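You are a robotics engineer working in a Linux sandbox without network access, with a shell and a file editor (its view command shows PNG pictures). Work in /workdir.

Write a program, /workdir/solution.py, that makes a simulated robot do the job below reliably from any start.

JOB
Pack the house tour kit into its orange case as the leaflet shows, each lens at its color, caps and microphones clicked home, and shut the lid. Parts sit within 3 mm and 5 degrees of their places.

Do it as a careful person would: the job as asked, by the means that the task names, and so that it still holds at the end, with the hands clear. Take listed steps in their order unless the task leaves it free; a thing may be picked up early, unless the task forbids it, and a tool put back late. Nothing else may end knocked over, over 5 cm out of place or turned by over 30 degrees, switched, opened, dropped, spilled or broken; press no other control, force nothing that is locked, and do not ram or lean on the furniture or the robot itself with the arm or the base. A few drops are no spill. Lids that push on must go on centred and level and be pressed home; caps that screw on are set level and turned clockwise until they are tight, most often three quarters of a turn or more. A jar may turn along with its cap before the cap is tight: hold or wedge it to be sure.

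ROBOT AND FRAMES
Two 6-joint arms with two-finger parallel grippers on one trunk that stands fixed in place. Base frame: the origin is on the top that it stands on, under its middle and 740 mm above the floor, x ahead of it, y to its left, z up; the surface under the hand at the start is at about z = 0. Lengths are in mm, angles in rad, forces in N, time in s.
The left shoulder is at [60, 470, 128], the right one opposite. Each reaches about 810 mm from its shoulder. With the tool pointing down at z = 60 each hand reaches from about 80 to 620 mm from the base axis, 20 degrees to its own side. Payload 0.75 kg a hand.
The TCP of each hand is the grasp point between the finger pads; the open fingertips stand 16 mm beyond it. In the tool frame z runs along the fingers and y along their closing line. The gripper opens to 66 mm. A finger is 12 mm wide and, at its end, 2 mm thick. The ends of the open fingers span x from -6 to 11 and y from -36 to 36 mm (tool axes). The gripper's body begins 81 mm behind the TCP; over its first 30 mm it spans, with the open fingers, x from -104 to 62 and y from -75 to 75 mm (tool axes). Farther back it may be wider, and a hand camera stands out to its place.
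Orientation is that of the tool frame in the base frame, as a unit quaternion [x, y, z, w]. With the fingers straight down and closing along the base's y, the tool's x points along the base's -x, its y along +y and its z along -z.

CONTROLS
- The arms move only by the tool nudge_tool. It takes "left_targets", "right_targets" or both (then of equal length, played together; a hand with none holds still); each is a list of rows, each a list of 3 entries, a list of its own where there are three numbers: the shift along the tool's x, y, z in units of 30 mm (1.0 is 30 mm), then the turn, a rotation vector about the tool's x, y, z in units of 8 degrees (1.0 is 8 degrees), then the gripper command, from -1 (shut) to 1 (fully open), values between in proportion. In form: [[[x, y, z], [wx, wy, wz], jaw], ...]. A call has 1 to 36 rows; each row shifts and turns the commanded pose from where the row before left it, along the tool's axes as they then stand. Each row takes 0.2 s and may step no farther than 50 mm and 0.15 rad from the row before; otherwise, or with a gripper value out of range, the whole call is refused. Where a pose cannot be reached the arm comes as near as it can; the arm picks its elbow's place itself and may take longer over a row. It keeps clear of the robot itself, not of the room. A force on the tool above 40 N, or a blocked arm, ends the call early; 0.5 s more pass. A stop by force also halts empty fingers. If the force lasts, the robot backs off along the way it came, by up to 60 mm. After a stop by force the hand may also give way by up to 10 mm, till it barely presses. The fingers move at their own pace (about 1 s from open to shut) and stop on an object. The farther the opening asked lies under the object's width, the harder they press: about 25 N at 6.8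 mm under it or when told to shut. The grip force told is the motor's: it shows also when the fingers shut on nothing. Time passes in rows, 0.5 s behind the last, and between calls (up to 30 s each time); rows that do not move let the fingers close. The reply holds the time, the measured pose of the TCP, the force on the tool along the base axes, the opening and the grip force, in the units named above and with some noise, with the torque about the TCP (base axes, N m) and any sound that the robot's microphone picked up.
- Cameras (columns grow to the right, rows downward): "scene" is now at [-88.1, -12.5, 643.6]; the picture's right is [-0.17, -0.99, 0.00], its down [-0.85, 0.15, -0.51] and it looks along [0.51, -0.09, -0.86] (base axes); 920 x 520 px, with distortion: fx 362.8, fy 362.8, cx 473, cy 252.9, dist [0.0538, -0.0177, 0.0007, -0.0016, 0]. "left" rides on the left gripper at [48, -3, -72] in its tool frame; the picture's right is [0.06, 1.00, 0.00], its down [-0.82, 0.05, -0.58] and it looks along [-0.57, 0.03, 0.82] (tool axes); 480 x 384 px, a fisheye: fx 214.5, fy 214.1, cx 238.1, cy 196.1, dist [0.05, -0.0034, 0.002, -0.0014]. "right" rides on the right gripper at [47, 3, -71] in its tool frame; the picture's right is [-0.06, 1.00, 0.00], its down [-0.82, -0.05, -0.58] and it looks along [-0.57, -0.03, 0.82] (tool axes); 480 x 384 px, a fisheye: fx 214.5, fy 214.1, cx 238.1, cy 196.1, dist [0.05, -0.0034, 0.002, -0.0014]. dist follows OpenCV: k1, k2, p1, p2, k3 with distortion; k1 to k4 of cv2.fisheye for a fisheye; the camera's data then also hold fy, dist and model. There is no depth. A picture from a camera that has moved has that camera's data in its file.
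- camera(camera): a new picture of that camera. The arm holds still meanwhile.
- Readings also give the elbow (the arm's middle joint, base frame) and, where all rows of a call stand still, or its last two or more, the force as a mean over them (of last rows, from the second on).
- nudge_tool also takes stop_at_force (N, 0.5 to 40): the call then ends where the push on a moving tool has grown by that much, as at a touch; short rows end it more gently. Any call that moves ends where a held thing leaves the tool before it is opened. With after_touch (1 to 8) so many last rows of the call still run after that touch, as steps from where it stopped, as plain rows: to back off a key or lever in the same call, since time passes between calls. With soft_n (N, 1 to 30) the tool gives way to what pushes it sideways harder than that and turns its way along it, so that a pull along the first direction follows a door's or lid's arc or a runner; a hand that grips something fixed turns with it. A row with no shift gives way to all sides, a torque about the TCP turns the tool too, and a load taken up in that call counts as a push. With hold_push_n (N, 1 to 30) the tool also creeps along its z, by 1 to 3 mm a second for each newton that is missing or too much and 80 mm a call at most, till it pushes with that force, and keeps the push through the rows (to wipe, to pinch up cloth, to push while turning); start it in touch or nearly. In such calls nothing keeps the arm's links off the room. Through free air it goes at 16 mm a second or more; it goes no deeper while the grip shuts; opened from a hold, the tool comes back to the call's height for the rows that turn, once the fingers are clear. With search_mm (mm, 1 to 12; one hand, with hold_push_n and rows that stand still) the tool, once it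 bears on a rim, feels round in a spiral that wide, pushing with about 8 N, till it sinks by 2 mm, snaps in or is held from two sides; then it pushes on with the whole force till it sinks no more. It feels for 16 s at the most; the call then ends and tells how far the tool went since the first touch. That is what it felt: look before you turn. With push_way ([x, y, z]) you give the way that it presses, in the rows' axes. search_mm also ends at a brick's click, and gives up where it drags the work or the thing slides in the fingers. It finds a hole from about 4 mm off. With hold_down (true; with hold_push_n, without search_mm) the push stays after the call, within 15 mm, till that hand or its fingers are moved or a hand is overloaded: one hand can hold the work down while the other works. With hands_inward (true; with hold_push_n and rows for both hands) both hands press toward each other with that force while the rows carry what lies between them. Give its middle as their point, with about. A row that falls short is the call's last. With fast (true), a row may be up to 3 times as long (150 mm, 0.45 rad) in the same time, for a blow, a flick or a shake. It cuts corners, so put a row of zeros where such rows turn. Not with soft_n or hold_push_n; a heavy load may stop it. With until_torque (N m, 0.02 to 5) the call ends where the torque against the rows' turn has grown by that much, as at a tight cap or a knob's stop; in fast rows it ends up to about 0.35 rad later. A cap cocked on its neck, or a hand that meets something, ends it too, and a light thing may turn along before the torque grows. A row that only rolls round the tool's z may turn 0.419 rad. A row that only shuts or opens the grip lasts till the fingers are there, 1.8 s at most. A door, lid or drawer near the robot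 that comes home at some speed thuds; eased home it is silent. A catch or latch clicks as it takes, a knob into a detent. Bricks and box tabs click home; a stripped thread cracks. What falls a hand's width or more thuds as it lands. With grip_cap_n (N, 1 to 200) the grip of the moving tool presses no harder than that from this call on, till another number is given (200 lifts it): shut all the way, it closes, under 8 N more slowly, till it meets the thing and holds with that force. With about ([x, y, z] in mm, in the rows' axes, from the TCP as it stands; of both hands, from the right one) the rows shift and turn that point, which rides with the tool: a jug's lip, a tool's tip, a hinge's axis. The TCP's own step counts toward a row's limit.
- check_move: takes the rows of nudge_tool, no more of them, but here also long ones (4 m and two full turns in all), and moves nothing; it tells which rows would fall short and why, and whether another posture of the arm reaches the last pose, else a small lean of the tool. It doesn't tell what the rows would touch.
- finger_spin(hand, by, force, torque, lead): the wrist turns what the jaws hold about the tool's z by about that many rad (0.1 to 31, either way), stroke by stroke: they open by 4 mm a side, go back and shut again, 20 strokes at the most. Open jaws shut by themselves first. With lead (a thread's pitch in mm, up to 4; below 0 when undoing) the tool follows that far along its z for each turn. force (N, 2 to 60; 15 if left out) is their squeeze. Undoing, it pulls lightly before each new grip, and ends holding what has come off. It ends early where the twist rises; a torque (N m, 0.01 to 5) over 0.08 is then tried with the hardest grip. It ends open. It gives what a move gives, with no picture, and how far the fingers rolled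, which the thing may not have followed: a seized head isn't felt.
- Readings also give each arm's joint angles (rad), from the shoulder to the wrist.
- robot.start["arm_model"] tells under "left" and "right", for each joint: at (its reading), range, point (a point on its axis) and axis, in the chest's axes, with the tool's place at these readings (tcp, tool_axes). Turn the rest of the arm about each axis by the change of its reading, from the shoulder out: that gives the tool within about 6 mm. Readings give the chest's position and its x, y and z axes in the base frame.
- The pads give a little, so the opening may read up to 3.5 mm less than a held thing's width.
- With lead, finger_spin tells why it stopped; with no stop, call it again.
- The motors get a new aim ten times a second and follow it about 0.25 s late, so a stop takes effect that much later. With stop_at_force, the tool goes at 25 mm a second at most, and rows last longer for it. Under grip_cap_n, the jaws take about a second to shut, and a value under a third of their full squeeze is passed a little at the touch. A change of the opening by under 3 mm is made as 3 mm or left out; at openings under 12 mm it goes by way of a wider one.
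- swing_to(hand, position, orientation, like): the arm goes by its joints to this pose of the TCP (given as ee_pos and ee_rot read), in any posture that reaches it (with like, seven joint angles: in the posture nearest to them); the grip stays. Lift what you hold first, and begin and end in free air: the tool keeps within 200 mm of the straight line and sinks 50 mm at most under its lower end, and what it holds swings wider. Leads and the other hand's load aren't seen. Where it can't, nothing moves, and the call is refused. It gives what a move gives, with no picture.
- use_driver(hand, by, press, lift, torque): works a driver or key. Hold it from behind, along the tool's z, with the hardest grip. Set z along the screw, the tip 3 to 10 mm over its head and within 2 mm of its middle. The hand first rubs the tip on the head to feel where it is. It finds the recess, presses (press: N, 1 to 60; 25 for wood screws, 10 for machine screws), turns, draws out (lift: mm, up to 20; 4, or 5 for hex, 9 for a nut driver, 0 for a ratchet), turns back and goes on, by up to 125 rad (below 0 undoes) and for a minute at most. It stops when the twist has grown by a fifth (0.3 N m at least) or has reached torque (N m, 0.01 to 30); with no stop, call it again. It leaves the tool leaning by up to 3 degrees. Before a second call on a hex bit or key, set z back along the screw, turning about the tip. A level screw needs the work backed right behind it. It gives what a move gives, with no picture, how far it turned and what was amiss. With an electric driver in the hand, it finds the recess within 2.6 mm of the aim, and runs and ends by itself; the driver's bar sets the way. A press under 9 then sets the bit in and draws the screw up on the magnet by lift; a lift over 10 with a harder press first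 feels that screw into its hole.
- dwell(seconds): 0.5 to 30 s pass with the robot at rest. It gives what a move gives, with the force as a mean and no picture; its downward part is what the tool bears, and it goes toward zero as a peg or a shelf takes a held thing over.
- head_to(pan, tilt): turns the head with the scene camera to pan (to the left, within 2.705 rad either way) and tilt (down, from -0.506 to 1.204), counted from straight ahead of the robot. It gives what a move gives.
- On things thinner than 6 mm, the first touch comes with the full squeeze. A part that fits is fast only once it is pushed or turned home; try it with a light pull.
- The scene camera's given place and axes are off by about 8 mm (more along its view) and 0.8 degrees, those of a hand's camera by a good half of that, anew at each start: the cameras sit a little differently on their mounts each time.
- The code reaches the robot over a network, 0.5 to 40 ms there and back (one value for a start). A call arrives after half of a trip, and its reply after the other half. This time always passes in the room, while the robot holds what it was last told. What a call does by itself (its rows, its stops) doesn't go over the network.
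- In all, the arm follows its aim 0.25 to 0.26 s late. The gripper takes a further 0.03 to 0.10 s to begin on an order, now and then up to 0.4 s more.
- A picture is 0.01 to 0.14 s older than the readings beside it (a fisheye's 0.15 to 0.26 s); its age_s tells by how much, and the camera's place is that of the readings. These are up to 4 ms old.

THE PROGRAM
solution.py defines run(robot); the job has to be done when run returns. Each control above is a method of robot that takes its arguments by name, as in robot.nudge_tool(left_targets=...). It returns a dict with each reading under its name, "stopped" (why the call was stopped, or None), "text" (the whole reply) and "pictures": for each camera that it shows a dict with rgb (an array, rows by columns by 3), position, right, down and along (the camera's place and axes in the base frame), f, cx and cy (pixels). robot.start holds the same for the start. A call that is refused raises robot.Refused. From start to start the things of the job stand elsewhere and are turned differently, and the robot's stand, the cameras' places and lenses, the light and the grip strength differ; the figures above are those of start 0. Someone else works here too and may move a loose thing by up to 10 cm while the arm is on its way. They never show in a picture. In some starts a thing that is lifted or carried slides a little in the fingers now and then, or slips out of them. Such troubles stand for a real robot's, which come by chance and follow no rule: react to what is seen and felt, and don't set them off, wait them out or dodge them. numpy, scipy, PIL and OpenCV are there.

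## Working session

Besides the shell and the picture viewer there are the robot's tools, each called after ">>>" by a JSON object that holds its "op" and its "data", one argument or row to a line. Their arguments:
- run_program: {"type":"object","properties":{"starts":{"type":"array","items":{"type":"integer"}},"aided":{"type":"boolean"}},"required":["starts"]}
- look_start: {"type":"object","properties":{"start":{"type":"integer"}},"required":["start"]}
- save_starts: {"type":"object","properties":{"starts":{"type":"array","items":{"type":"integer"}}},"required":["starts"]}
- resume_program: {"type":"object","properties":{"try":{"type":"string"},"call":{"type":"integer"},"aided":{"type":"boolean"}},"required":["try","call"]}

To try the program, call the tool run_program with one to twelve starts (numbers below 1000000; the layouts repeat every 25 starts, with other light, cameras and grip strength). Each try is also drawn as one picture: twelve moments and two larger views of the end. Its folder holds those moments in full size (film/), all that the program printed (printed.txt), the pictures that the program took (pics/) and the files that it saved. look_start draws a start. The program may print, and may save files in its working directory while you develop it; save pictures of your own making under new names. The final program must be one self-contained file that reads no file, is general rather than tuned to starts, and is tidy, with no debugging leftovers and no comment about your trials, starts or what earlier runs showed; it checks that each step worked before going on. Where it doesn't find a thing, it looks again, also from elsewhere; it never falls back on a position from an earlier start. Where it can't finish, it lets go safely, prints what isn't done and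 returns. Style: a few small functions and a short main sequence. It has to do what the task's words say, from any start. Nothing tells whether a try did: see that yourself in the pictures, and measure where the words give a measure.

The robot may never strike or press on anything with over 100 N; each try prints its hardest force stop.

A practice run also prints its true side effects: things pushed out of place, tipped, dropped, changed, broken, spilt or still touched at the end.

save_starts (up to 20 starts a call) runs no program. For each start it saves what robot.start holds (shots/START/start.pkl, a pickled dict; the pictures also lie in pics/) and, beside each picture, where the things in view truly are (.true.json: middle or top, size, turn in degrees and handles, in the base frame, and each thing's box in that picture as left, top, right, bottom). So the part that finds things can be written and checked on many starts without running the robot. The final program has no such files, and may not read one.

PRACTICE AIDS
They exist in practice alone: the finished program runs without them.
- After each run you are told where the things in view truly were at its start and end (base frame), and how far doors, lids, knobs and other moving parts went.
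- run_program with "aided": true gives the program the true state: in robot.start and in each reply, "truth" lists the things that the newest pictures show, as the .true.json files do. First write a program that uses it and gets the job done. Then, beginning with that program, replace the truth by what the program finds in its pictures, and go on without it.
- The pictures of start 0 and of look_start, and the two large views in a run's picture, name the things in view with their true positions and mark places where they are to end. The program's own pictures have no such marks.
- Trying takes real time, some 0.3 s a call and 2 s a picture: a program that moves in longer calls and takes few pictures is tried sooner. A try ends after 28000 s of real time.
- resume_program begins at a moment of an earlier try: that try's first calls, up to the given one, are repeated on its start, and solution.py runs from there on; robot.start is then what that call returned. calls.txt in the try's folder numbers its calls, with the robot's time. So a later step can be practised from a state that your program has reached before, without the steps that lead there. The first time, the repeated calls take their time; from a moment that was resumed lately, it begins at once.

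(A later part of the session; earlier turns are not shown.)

View /workdir/v/a.png

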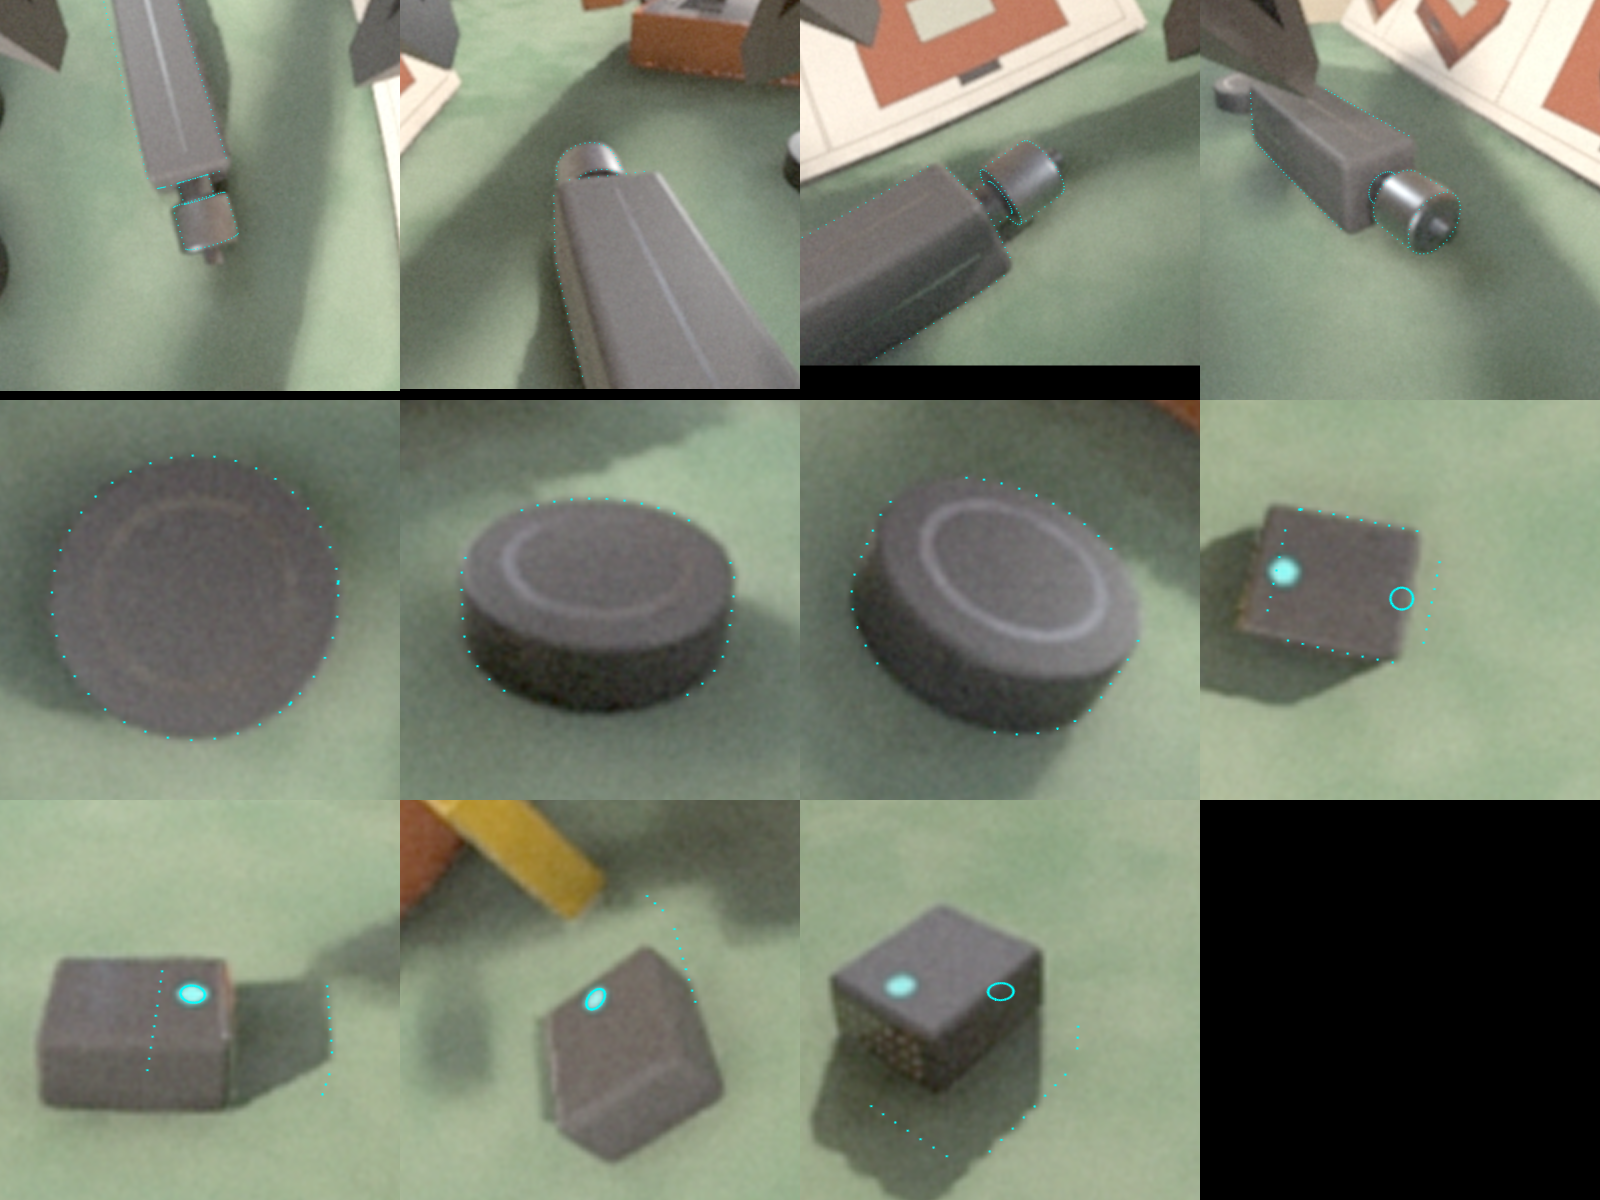

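```bash
cd /workdir && ls -la . src dev runs && wc -l src/*.py
```

```text
.:
total 88
drwxr-xr-x  9 agent agent  4096 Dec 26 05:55 .
drwxr-xr-x 22 root  root   4096 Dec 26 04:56 ..
-rw-r--r--  1 agent agent   275 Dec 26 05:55 build.py
drwxr-xr-x  2 agent agent  4096 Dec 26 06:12 dev
drwxr-xr-x  2 agent agent  4096 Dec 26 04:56 pics
drwxr-xr-x 13 agent agent  4096 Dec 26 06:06 runs
drwxr-xr-x 67 agent agent  4096 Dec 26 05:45 shots
-rw-r--r--  1 agent agent 43628 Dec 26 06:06 solution.py
drwxr-xr-x  2 agent agent  4096 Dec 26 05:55 src
drwxr-xr-x  3 agent agent  4096 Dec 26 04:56 start0
drwxr-xr-x  2 agent agent  4096 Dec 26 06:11 v

dev:
total 184252
drwxr-xr-x 2 agent agent      4096 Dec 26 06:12 .
drwxr-xr-x 9 agent agent      4096 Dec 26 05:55 ..
-rw-r--r-- 1 agent agent  15956631 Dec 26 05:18 ba0.pkl
-rw-r--r-- 1 agent agent      1647 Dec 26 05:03 base0.py
-rw-r--r-- 1 agent agent      3139 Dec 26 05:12 base1.py
-rw-r--r-- 1 agent agent       795 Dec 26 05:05 cam0.py
-rw-r--r-- 1 agent agent      1822 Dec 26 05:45 depths.py
-rw-r--r-- 1 agent agent      2681 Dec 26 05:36 finger.pkl
-rw-r--r-- 1 agent agent      3381 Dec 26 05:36 finger_ba.py
-rw-r--r-- 1 agent agent      4724 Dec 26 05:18 foam_ba.py
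-rw-r--r-- 1 agent agent      2356 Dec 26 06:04 hooks.py
-rw-r--r-- 1 agent agent      2506 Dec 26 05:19 kin_fit.py
-rw-r--r-- 1 agent agent     84934 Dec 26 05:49 layouts.pkl
-rw-r--r-- 1 agent agent      2011 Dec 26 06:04 lib.py
-rw-r--r-- 1 agent agent      1021 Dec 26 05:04 mont.py
-rw-r--r-- 1 agent agent 172549041 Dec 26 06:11 parts.pkl
-rw-r--r-- 1 agent agent      2600 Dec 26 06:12 shapefit.py
-rw-r--r-- 1 agent agent      3440 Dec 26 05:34 vis0.py
-rw-r--r-- 1 agent agent      2935 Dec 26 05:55 x1.py
-rw-r--r-- 1 agent agent      1026 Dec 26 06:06 x2.py

runs:
total 52
drwxr-xr-x 13 agent agent 4096 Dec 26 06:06 .
drwxr-xr-x  9 agent agent 4096 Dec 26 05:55 ..
drwxr-xr-x  3 agent agent 4096 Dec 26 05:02 003_start2
drwxr-xr-x  4 agent agent 4096 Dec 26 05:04 004_start2
drwxr-xr-x  4 agent agent 4096 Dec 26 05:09 005_start27
drwxr-xr-x  4 agent agent 4096 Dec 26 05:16 006_start0
drwxr-xr-x  4 agent agent 4096 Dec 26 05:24 007_start0
drwxr-xr-x  4 agent agent 4096 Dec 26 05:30 008_start0
drwxr-xr-x  4 agent agent 4096 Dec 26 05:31 009_start0
drwxr-xr-x  4 agent agent 4096 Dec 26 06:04 012_start27
drwxr-xr-x  4 agent agent 4096 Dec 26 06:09 013_start0
drwxr-xr-x  4 agent agent 4096 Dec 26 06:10 013_start27
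drwxr-xr-x  4 agent agent 4096 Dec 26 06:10 013_start3

src:
total 60
drwxr-xr-x 2 agent agent 4096 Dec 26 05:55 .
drwxr-xr-x 9 agent agent 4096 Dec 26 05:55 ..
-rw-r--r-- 1 agent agent 2878 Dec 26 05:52 10_geometry.py
-rw-r--r-- 1 agent agent 5093 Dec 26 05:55 20_shapes.py
-rw-r--r-- 1 agent agent 2934 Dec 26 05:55 30_kit.py
-rw-r--r-- 1 agent agent 6719 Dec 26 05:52 40_pictures.py
-rw-r--r-- 1 agent agent 9073 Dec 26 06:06 50_arm.py
-rw-r--r-- 1 agent agent 5661 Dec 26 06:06 55_room.py
-rw-r--r-- 1 agent agent 3901 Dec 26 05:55 60_calibration.py
-rw-r--r-- 1 agent agent 3969 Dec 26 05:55 70_bench.py
   94 src/10_geometry.py
  113 src/20_shapes.py
   46 src/30_kit.py
  128 src/40_pictures.py
  173 src/50_arm.py
  104 src/55_room.py
   85 src/60_calibration.py
   79 src/70_bench.py
  822 total
```

```bash
cd /workdir && cat src/10_geometry.py src/20_shapes.py src/30_kit.py
```

```text
"""Pack the house tour kit into its case as the leaflet shows, and shut the lid.

Lengths are in mm, angles in rad; a pose is a 4 x 4 matrix, in the base frame unless its name or
its comment says otherwise. The main sequence is at the end of the file.
"""
import itertools

import cv2
import numpy as np
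from scipy.spatial.transform import Rotation

X, Y, Z = 0, 1, 2
DEG = np.pi / 180


class Setback(Exception):
    """A step did not work out; it may be tried again."""


# ---------------------------------------------------------------- poses and fitting

def turn(axis, angle):
    """The pose (or stack of poses) that turns by angle about a coordinate axis."""
    pose = np.broadcast_to(np.eye(4), np.shape(angle) + (4, 4)).copy()
    i, j = (axis + 1) % 3, (axis + 2) % 3
    pose[..., i, i] = pose[..., j, j] = np.cos(angle)
    pose[..., j, i] = np.sin(angle)
    pose[..., i, j] = -pose[..., j, i]
    return pose


def shift(x=0.0, y=0.0, z=0.0):
    """The pose (or stack of poses) that shifts by x, y, z."""
    pose = np.broadcast_to(np.eye(4), np.broadcast(x, y, z).shape + (4, 4)).copy()
    pose[..., X, 3], pose[..., Y, 3], pose[..., Z, 3] = x, y, z
    return pose


def twist(six):
    """The pose (or stack of poses) of a shift and a rotation vector."""
    six = np.asarray(six, float)
    pose = shift(six[..., 0], six[..., 1], six[..., 2])
    pose[..., :3, :3] = Rotation.from_rotvec(six[..., 3:]).as_matrix()
    return pose


def untwist(pose):
    return np.concatenate([pose[..., :3, 3], Rotation.from_matrix(pose[..., :3, :3]).as_rotvec()], -1)


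def inverse(pose):
    return np.linalg.inv(pose)


def rotate(pose, vectors):
    return vectors @ np.swapaxes(pose[..., :3, :3], -1, -2)


def apply(pose, points):
    return rotate(pose, points) + pose[..., None, :3, 3]


def origin(pose):
    return pose[..., :3, 3]


def length(vectors):
    return np.linalg.norm(vectors, axis=-1)


def unit(vectors):
    return vectors / (length(vectors)[..., None] + 1e-9)


def dot(a, b):
    return (a * b).sum(-1)


def grid(*axes):
    """All combinations of the values of the axes, one in each row."""
    return np.stack(np.meshgrid(*axes, indexing="ij"), -1).reshape(-1, len(axes)).astype(float)


def solve(misfit, spread, guess=None, outlier=2.0, rounds=4):
    """Robust least squares for values that are expected within spread of zero."""
    spread = np.asarray(spread, float)
    scaled = np.zeros(len(spread)) if guess is None else guess / np.maximum(spread, 1e-9)
    steps = np.eye(len(spread))
    for _ in range(rounds):
        now = misfit(scaled * spread)
        slope = np.stack([(misfit((scaled + 1e-3 * step) * spread) - now) / 1e-3 for step in steps], 1)
        weighted = slope.T / (1 + (now / outlier) ** 2)
        scaled = scaled - np.linalg.solve(weighted @ slope + steps, weighted @ now + scaled)
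    return scaled * spread
# ---------------------------------------------------------------- shapes

def rectangle(width, depth, x=0.0, y=0.0):
    return np.array([(-1, -1), (1, -1), (1, 1), (-1, 1)]) * (width / 2, depth / 2) + (x, y)


def circle(diameter, x=0.0, y=0.0):
    angles = np.arange(40) * 9 * DEG
    return np.c_[np.cos(angles), np.sin(angles)] * diameter / 2 + (x, y)


def at_height(outline, z):
    return np.c_[outline, np.full(len(outline), z)]


def edge_samples(start, end, one_side, other_side, fillet=0.0, spacing=2.5):
    """Points along an edge; each with the edge's direction, its faces' normals and its fillet."""
    count = max(1, int(length(end - start) / spacing))
    points = start + np.outer((np.arange(count) + 0.7) / (count + 0.4), end - start)
    rest = np.r_[unit(end - start), one_side, other_side, fillet]
    return np.c_[points, np.tile(rest, (count, 1))]


class Prism:
    """A convex outline, drawn out from z = low to z = high of a frame, with rounded edges."""

    def __init__(self, outline, low, high, colour, fillet=0.0, frame=np.eye(4)):
        self.colour = colour
        along = unit(np.roll(outline, -1, 0) - outline)
        out = np.c_[along[:, Y], -along[:, X]]
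        before = np.roll(out, 1, 0)
        core = outline - fillet * (out + before) / (1 + dot(out, before))[:, None]
        self.corners = apply(frame, np.vstack([at_height(outline, low), at_height(outline, high)]))
        self.normals = rotate(frame, np.vstack([at_height(out, 0), (0, 0, -1), (0, 0, 1)]))
        self.reach = (self.corners @ self.normals.T).max(0)
        foot, top = (apply(frame, at_height(core, z)) for z in (low + fillet, high - fillet))
        sides, down, up = self.normals[:-2], self.normals[-2], self.normals[-1]
        edges = []
        for i in range(len(outline)):
            edges.append(edge_samples(top[i - 1], top[i], sides[i - 1], up, fillet))
            if high > low:
                edges.append(edge_samples(foot[i - 1], foot[i], sides[i - 1], down, fillet))
                edges.append(edge_samples(foot[i], top[i], sides[i - 1], sides[i], fillet))
        self.edges = np.vstack(edges)
        self.flat = high == low
        near, far = np.r_[outline.min(0), low], np.r_[outline.max(0), high]
        self.middle, self.half = frame @ shift(*(near + far) / 2), (far - near) / 2
        self.radius = self.half[X] if len(outline) > 8 else 0.0

    def hides(self, points, eye, margin):
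        """Whether the prism, grown by margin, stands between the eye and each of the points."""
        outside = points @ self.normals.T - self.reach - margin
        rate = (eye - points) @ self.normals.T + 1e-9
        crossing = -outside / rate
        enter = np.where(rate < 0, crossing, 0).max(1)
        return enter < np.where(rate > 0, crossing, 1).min(1)


def balls_in(low, high, radius):
    """Balls (x, y, z, radius) that fill a box."""
    axes = [np.linspace(a + radius, b - radius, 1 + int(np.ceil((b - a - 2 * radius) / (1.4 * radius))))
            for a, b in zip(low, high)]
    return grid(*axes, [radius])


def mark(outline, z, colour, frame=np.eye(4)):
    """A flat patch on a face that looks along the frame's z."""
    patch = Prism(outline, z, z, colour, frame=frame)
    patch.edges[:, 6:9] = patch.edges[:, 9:12]
    return patch


class Shape:
    """Prisms and the flat marks on them."""

    def __init__(self, *prisms):
        self.prisms = prisms
        self.solids = [prism for prism in prisms if not prism.flat]
        self.edges = np.vstack([prism.edges for prism in prisms])
        corners = np.vstack([prism.corners for prism in prisms])
        self.corners, self.low, self.high = corners, corners.min(0), corners.max(0)

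    def hides(self, points, eye, margin):
        hidden = np.zeros(len(points), bool)
        for solid in self.solids:
            hidden |= solid.hides(points, eye, margin)
        return hidden

    def outline(self, eye):
        """Points on the edges that show from the eye, and the edges' directions there."""
        core, along, one, other, fillet = np.split(self.edges, [3, 6, 9, 12], 1)
        sight = unit(eye - core)
        facing = np.c_[dot(one, sight), dot(other, sight)]
        contour = (facing.min(1) < 0) & (facing.max(1) > 0)
        crease = (facing.min(1) > 0.15) & (abs(dot(one, other) - 0.25) < 0.5)
        marked = (facing.min(1) > 0.25) & (dot(one, other) > 0.999)
        grazing = unit(np.cross(along, sight))
        grazing *= np.sign(dot(grazing, one + other))[:, None]
        points = core + fillet * np.where(contour[:, None], grazing, unit(one + other))
        shown = np.flatnonzero(contour | crease | marked)
        shown = shown[~self.hides(points[shown], eye, -0.6)]
        return points[shown], along[shown]


class Body:
    """A shape at a pose."""

    def __init__(self, name, shape, pose=None):
        self.name, self.shape, self.pose = name, shape, pose

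    def hides(self, points, eye, margin=1.5):
        local = apply(inverse(self.pose), np.vstack([points, eye]))
        return self.shape.hides(local[:-1], local[-1], margin)
# ---------------------------------------------------------------- the kit, as the leaflet shows it
# The case's frame: origin under its middle, x to the right, y toward the hinge.

FOAM = 36.0
HINGE = shift(0, 93, FOAM)
LID_OPEN = 105 * DEG
FACING_FRONT = turn(X, 90 * DEG)        # its z looks along -y
LENS_HOLES = {"blue": -105, "green": -50, "red": 5}

POCKETS = [
    *(circle(35, x, -48) for x in LENS_HOLES.values()),
    rectangle(73, 39, 85, -48), rectangle(67, 23, 22, 8), rectangle(35, 14, -105, 4), rectangle(35, 14, -55, 4),
    np.array([(-116.5, 37.5), (-33, 37.5), (-33, 41.2), (-3.3, 41.2),
              (-3.3, 62.8), (-33, 62.8), (-33, 66.5), (-116.5, 66.5)]),
    np.array([(65.5, 38.5), (98.3, 38.5), (98.3, 29.2), (122.2, 29.2),
              (122.2, 38.5), (124.5, 38.5), (124.5, 65.5), (65.5, 65.5)])]
LABELS = [*(rectangle(40, 9, x, -75) for x in LENS_HOLES.values()), rectangle(40, 9, 85, -76),
          rectangle(40, 9, 22, -12), rectangle(50, 9, -80, -12), rectangle(50, 9, 95, 74.5),
          rectangle(50, 9, -75, 75)]
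FOAM_TOP = Shape(*(mark(outline, FOAM, None) for outline in [rectangle(279.6, 179.6), *POCKETS, *LABELS]))
CASE = Shape(Prism(rectangle(286, 186), 0, FOAM, "orange"), mark(rectangle(280, 180), FOAM, "grey"))
LID = Shape(Prism(rectangle(286, 186, 0, -93), 27, 30, "orange"),
            *(Prism(rectangle(3, 186, x, -93), 0, 27, "orange") for x in (-141.5, 141.5)),
            *(Prism(rectangle(280, 3, 0, y), 0, 27, "orange") for y in (-1.5, -184.5)),
            Prism(rectangle(50, 14, 0, -192), 14, 26, "dark"))
LEAFLET = Shape(Prism(rectangle(420, 297, 0, 148.5), -60, 0, "white", frame=turn(X, 63 * DEG)),
                Prism(rectangle(3000, 100, 0, 243), 0, 900, None))      # with the wall behind it

LENS_HEIGHTS = {"blue": 34, "green": 30, "red": 42}
LENSES = {colour: Shape(Prism(circle(34), 0, height, "dark", 0.5), mark(circle(30), height, colour),
                        mark(circle(21), height, "dark"))
          for colour, height in LENS_HEIGHTS.items()}
CAP = Shape(Prism(circle(39), 0, 12, "dark", 0.5))
BATTERY = Shape(Prism(rectangle(34, 13), 0, 40, "yellow", 1.2))
LIGHT = Shape(Prism(rectangle(66, 22), 0, 42, "dark", 1.2), mark(rectangle(60, 36, 0, 21), 11, "white", FACING_FRONT))
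CAMERA = Shape(Prism(rectangle(58, 26), 0, 42, "teal", 1.2),
               Prism(circle(23, 15, 21), 13, 22, "dark", frame=FACING_FRONT), mark(circle(8, -18, 0), 42, "red"))
TRIPOD = Shape(Prism(rectangle(82, 28), 0, 28, "dark", 1.2),
               Prism(circle(20, 0, 14), 41, 68, None, frame=turn(Z, 90 * DEG) @ FACING_FRONT))
CHARGER = Shape(Prism(rectangle(72, 38), 0, 26, "white", 1.2),
                *(mark(rectangle(25, 15, x), 26, None) for x in (-17, 17)))
MIC = Shape(Prism(rectangle(24, 14), 0, 28, "dark", 1.0), mark(circle(4.5, 0, 22), 7, "cyan", FACING_FRONT))


def lid_pose(case_pose, angle):
    return case_pose @ HINGE @ turn(X, -np.asarray(angle))
```

```bash
cd /workdir && cat src/40_pictures.py src/50_arm.py
```

```text
# ---------------------------------------------------------------- pictures

class Picture:
    """A camera's picture with the camera's pose; blind marks the pixels that tell nothing."""

    def __init__(self, shot, pose=None):
        self.rgb = np.asarray(shot["rgb"], np.float32)
        self.focus = np.array([shot["f"], shot["fy"]])
        self.centre = np.array([shot["cx"], shot["cy"]])
        self.dist = np.asarray(shot["dist"], float)
        self.fisheye = shot["model"] == "fisheye"
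        self.pose = pose
        if pose is None:
            self.pose = shift(*shot["position"])
            axes = np.c_[shot["right"], shot["down"], shot["along"]]
            self.pose[:3, :3] = Rotation.from_matrix(axes).as_matrix()
        self.smooth = cv2.GaussianBlur(self.rgb, (0, 0), 0.7)
        self.blind = np.zeros(self.rgb.shape[:2], np.uint8)
        self.blind[:3] = self.blind[-3:] = self.blind[:, :3] = self.blind[:, -3:] = 1
        if self.fisheye:
            rows, columns = np.indices(self.blind.shape)
            self.blind[np.hypot(columns - columns.mean(), rows - rows.mean()) > 235] = 1

    @property
    def eye(self):
        return origin(self.pose)

    def project(self, points):
        x, y, z = np.moveaxis((points - self.eye) @ self.pose[:3, :3], -1, 0)
        k = self.dist
        if self.fisheye:
            radius = np.hypot(x, y) + 1e-9
            angle = np.arctan2(radius, z)
            scale = angle * np.polyval([k[3], k[2], k[1], k[0], 1], np.minimum(angle, 1.5) ** 2) / radius
            return np.stack([x * scale, y * scale], -1) * self.focus + self.centre
        x, y = x / np.maximum(z, 1), y / np.maximum(z, 1)
        square = np.minimum(x * x + y * y, 4)
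        scale = np.polyval([k[4], k[1], k[0], 1], square) + 2 * (k[2] * y + k[3] * x)
        return np.stack([x * scale + k[3] * square, y * scale + k[2] * square], -1) * self.focus + self.centre

    def on_plane(self, pixels, height):
        """Where the pixels' lines of sight meet the level plane at that height."""
        undistort = cv2.fisheye.undistortPoints if self.fisheye else cv2.undistortPoints
        scaled = (np.reshape(pixels, (-1, 1, 2)) - self.centre) / self.focus
        sight = rotate(self.pose, at_height(undistort(scaled, np.eye(3), self.dist)[:, 0], 1))
        return self.eye + sight * (height - self.eye[Z]) / np.minimum(sight[:, Z:], -1e-3)

    def lookup(self, image, pixels):
        column, row = np.moveaxis(np.rint(pixels).astype(int), -1, 0)
        return image[row.clip(0, image.shape[0] - 1), column.clip(0, image.shape[1] - 1)]

    def sees(self, points):
        return self.lookup(self.blind, self.project(points)) == 0

    def across(self, points, along):
        """The pixels of edge points and the picture's direction across the edge at each."""
        pixels = self.project(points)
        return pixels, unit(self.project(points + 0.2 * along) - pixels)[..., ::-1] * (1, -1)

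    def contrast(self, points, along, masked=True):
        """How plainly the picture shows edges at the points: a mean along the last axis."""
        soft = cv2.GaussianBlur(np.log(self.rgb + 10), (0, 0), 1.5)
        counted = 1 - self.blind[..., None] * masked
        soft_x, soft_y = cv2.Sobel(soft, -1, 1, 0) * counted, cv2.Sobel(soft, -1, 0, 1) * counted
        pixels, normal = self.across(points, along)
        slope = self.lookup(soft_x, pixels) * normal[..., :1] + self.lookup(soft_y, pixels) * normal[..., 1:]
        return np.sqrt(np.minimum(length(slope), 1.0)).mean(-1)

    def nearest_edges(self, points, along, reach):
        """The picture's edges within reach (pixels) of edge points: pixels, normals, strengths."""
        pixels, normal = self.across(points, along)
        offsets = np.arange(-reach - 1, reach + 1.01, 0.5)
        profile = 0
        for aside in (-1, 0, 1):
            line = (pixels + aside * normal[:, ::-1] * (1, -1))[:, None] + offsets[:, None] * normal[:, None]
            profile += cv2.remap(self.smooth, line.astype(np.float32), None, cv2.INTER_CUBIC) / 3
        slope = length(profile[:, 2:] - profile[:, :-2])
        before, here, after = slope[:, :-2], slope[:, 1:-1], slope[:, 2:]
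        offsets = offsets[2:-2]
        merit = ((here >= before) & (here >= after)) * np.sqrt(here) * np.exp(-0.5 * (offsets / reach) ** 2)
        best = np.arange(len(pixels)), merit.argmax(1)
        between = (before - after)[best] / np.minimum((before - 2 * here + after)[best], -1e-6) / 4
        found = pixels + (offsets[best[1]] + between.clip(-0.25, 0.25))[:, None] * normal
        return found, normal, here[best] * (merit[best] > 0)


def visible_outline(picture, shape, pose, blockers):
    """The edge points of a shape at a pose, and their directions, that the picture can show."""
    points, along = shape.outline(origin(inverse(pose) @ picture.pose))
    points, along = apply(pose, points), rotate(pose, along)
    shown = picture.sees(points)
    for blocker in blockers:
        shown[shown] = ~blocker.hides(points[shown], picture.eye)
    return points[shown], along[shown]


def search_edges(picture, shape, pose, pivot, twists, blockers=()):
    """Among the twists of the pose about pivot, the pose whose edges show best."""
    points, along = visible_outline(picture, shape, pose, blockers)
    if len(points) < 12:
        return pose
    every = slice(None, None, 1 + len(points) // 160)
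    moves = pivot @ twist(twists) @ inverse(pivot)
    return moves[picture.contrast(apply(moves, points[every]), rotate(moves, along[every])).argmax()] @ pose


def fit_edges(picture, shape, expected, pivot, spread, blockers=(), guess=None, reaches=(6, 4, 3, 2, 2)):
    """Fit a shape's pose to the picture's edges; spread tells how far it may twist about pivot.

    Gives the pose and the share of its visible edges that the picture bears out.
    """
    back = inverse(pivot)
    pose = expected if guess is None else guess
    six = untwist(back @ pose @ inverse(expected) @ pivot)
    for reach in reaches:
        points, along = visible_outline(picture, shape, pose, blockers)
        if len(points) < 12:
            return expected, 0.0
        found, normal, strength = picture.nearest_edges(points, along, reach)
        local = apply(back @ expected @ inverse(pose), points)
        weight = np.minimum(strength / 8, 1) * min(1, (60 / len(points)) ** 0.5)

        def gaps(six):
            return dot(picture.project(apply(pivot @ twist(six), local)) - found, normal)

        six = solve(lambda six: gaps(six) * weight * 6 / reach, spread, six, 1.5 * weight + 1e-6, 3)
        pose = pivot @ twist(six) @ back @ expected
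    return pose, np.mean((abs(gaps(six)) < 0.8) & (strength > 3))
# ---------------------------------------------------------------- the arms

JOINT_LOW = np.array([-0.85, -1.7, 0.12, -2.9, 0.35, -2.95])
JOINT_HIGH = np.array([1.29, 1.17, 3.02, 2.9, 2.12, 2.95])
PARKED = np.array([-0.1, -0.45, 1.75, 0.0, 1.8, 0.0])
FRICTION_LAG = np.array([0.004, 0.016, 0.016, 0.006, 0.006, 0.006])
LEAST_STEP = np.array([4, 5, 6, 12, 12, 25]) * 1e-4
DOWN = turn(Y, 180 * DEG)               # fingers down, the hand's camera toward -x
OPEN = 66.0
PINCH = np.array([3.5, 0.0, 15.0])      # middle of the fingertips' line of contact, tool frame
FINGER_EDGES = np.array([[(8.6, 0.5, 16.6), (-1.2, -0.1, 15.1)],        # y counts from the pad
                         [(-1.2, -0.1, 15.1), (-25.3, 6.73, -50.0)],
                         [(8.6, 0.5, 16.6), (18.03, 22.06, -32.0)]])
FINGER_HULL = np.array([(8.6, 0.5, 16.6), (-1.2, -0.1, 15.1), (-40, 11, -90), (-30, 80, -80),
                        (22, 31, -52), (22, 70, -60)])


def arm_frames(sign, joints):
    """Frames at the shoulder, the elbow and the TCP; sign is 1 for the right arm, else -1."""
    waist, shoulder, elbow, roll, pitch, spin = np.moveaxis(joints, -1, 0)
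    upper = shift(60, -470 * sign, 127.8) @ turn(Z, sign * waist) @ turn(Y, shoulder)
    fore = upper @ shift(59.6, 0, 300) @ turn(Y, elbow)
    wrist = fore @ shift(z=300) @ turn(Z, sign * roll) @ turn(Y, pitch) @ turn(Z, sign * spin)
    return upper, fore, wrist @ shift(z=199.7)


def arm_joints(sign, tool):
    """The joint angles that put the TCP at a pose (or a stack of poses); NaN out of reach."""
    x, y, z = np.moveaxis(origin(tool) - 199.7 * tool[..., :3, Z] - (60, -470 * sign, 127.8), -1, 0)
    upper, kink, radius = np.hypot(59.6, 300), np.arctan2(59.6, 300), np.hypot(x, y)
    cosine = (radius ** 2 + z ** 2 - upper ** 2 - 300 ** 2) / (2 * upper * 300)
    bend = np.arccos(np.where(abs(cosine) <= 1, cosine, np.nan))
    shoulder = np.arctan2(radius, z) - np.arctan2(300 * np.sin(bend), upper + 300 * np.cos(bend)) - kink
    waist, elbow = np.arctan2(y, x), bend + kink
    hand = turn(Y, -shoulder - elbow) @ turn(Z, -waist) @ tool
    return np.stack([sign * waist, shoulder, elbow, sign * np.arctan2(hand[..., Y, Z], hand[..., X, Z]),
                     np.arccos(hand[..., Z, Z].clip(-1, 1)),
                     sign * np.arctan2(hand[..., Z, Y], -hand[..., Z, X])], -1)


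def finger_points(points, opening):
    """Points given for one finger, from its pad, on both fingers in the tool frame."""
    one = points + (0, opening / 2, 0)
    return np.stack([one, one * (1, -1, 1)])


class Arm:
    """One arm, moved by its joints. Its joint angles are the readings plus calibrated offsets."""

    def __init__(self, robot, side):
        self.robot, self.side, self.sign = robot, side, 1 if side == "right" else -1
        self.offsets = np.zeros(6)
        self.mount = (shift(47, 2.8 * self.sign, -71.3) @ turn(Z, 3.45 * DEG * self.sign)
                      @ turn(Y, -35 * DEG) @ turn(Z, 90 * DEG))
        self.read(robot.start)
        self.aim = self.readings.copy()                     # where the motors are told to go
        self.lead = np.array([-FRICTION_LAG, FRICTION_LAG])  # aim minus reading, falling and rising
        self.way = np.zeros(6)                              # how each joint moved last
        self.jaw = OPEN
        self.heard = ""

    def read(self, reply):
        """Take in a reply; the TCP's reading is the finer one and trims those of the joints."""
        angles, place = np.delete(reply[self.side + "_joint angles"], 2), reply[self.side + "_ee_pos"]
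        trim = solve(lambda trim: (origin(arm_frames(self.sign, angles + trim)[2]) - place) / 0.1,
                     np.full(6, 7e-4), outlier=np.inf, rounds=1)
        self.readings = angles + trim
        self.opening = reply[self.side + "_grip_width"]
        self.force = np.array(reply[self.side + "_wrist_force"])

    @property
    def joints(self):
        return self.readings + self.offsets

    @property
    def tool(self):
        return arm_frames(self.sign, self.joints)[2]

    def joints_for(self, tool):
        """Joint angles for a pose (or a stack of poses) of the TCP; NaN beyond the joints' range."""
        joints = arm_joints(self.sign, tool)
        within = ((joints - self.offsets > JOINT_LOW) & (joints - self.offsets < JOINT_HIGH)).all(-1)
        return np.where(within[..., None], joints, np.nan)

    def rows_to(self, aim, pace):
        """Rows for nudge_tool that take the aim straight through joint space, pace mm at a time."""
        for count in itertools.count(1):
            tools = arm_frames(self.sign, np.linspace(self.aim, aim, count + 1))[2]
            steps = untwist(inverse(tools[:-1]) @ tools[1:])
            if length(steps[:, :3]).max() <= pace and length(steps[:, 3:]).max() < 0.145:
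                break
        self.aim = aim
        jaw = 2 * self.jaw / OPEN - 1
        return [[(step[:3] / 30).tolist(), (step[3:] / (8 * DEG)).tolist(), jaw] for step in steps]

    def send(self, rows, **options):
        for first in range(0, len(rows), 36):
            reply = self.robot.nudge_tool(**{self.side + "_targets": rows[first:first + 36]}, **options)
            self.read(reply)
            self.heard += reply["text"]
            if reply["stopped"]:
                self.aim, self.way = self.readings.copy(), np.zeros(6)
                raise Setback(f"the {self.side} arm was stopped: {reply['stopped']}")

    def follow(self, path, pace=45.0, learn=True, rest=3):
        """Go through the joint angles of the path, aiming ahead by what friction holds back."""
        start, way, rows = self.readings, self.way, []
        last = start
        for goal in np.asarray(path) - self.offsets:
            moving = abs(goal - last) > LEAST_STEP
            way = np.where(moving, np.sign(goal - last), way)
            lead = np.where(moving, np.where(way > 0, self.lead[1], self.lead[0]), self.aim - last)
            rows += self.rows_to(last + lead, pace) if (abs(last + lead - self.aim) > 0.008).any() else []
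            rows += self.rows_to(goal + lead, pace)
            start, last = last, goal
        self.send(rows + self.rows_to(self.aim, 1) * rest)
        if learn:
            self.learn_lead(way * moving, self.readings - start)
        self.way = way

    def learn_lead(self, way, went):
        """Correct the leads by how far each joint that was to move now trails its aim."""
        for joint in np.flatnonzero(way):
            rising = int(way[joint] > 0)
            change = self.aim[joint] - self.readings[joint] - self.lead[rising, joint]
            self.lead[rising, joint] += change
            if abs(went[joint]) > 0.05 or (way[joint] == self.way[joint] and abs(went[joint]) > 0.002):
                self.lead[1 - rising, joint] += change
        half = ((self.lead[1] - self.lead[0]) / 2).clip(0.3 * FRICTION_LAG, 2 * FRICTION_LAG)
        self.lead = self.lead.mean(0) + np.array([-half, half])

    def line(self, goal):
        """Joint angles along the straight way from where the TCP is to a pose."""
        six = untwist(inverse(self.tool) @ goal)
        count = 1 + int(length(six[:3]) / 12 + length(six[3:]) / 0.1)
        path = arm_joints(self.sign, self.tool @ twist(np.linspace(six / count, six, count)))
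        if np.isnan(path).any() or abs(np.diff(np.vstack([self.joints, path]), axis=0)).max() > 1:
            raise Setback(f"the {self.side} arm cannot go straight on")
        return path

    def slide(self, goal, pace=15.0, learn=True):
        self.follow(self.line(goal), pace, learn, rest=2)

    def settle(self, goal, within=0.4):
        """Slide to a pose, and correct until the readings agree with it."""
        for _ in range(6):
            self.slide(goal)
            miss = untwist(inverse(goal) @ self.tool)
            if length(miss[:3]) < within and length(miss[3:]) < within * DEG:
                break

    def grip(self, opening, force=200):
        """Move the fingers; gives the opening at which they come to rest."""
        self.jaw = float(np.clip(opening, 0, OPEN))
        for _ in range(4):
            before = self.opening
            self.send(self.rows_to(self.aim, 1), grip_cap_n=force)
            if abs(self.opening - self.jaw) < 1.5 or abs(self.opening - before) < 0.4:
                break
        return self.opening

    def look(self):
        """A picture of the hand's camera, blind where the fingers are."""
        shot = self.robot.camera(camera=self.side)["pictures"][self.side]
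        picture = Picture(shot, self.tool @ self.mount)
        picture.fingers = np.zeros_like(picture.blind)
        for hull in finger_points(FINGER_HULL, self.opening):
            lines = np.linspace(hull[:, None], hull[None], 12).reshape(-1, 3)
            pixels = picture.project(apply(self.tool, lines)).astype(np.int32)
            cv2.fillConvexPoly(picture.fingers, cv2.convexHull(pixels), 1)
        picture.fingers[340:] = 1
        picture.blind |= cv2.dilate(picture.fingers, np.ones((7, 7), np.uint8))
        return picture
```

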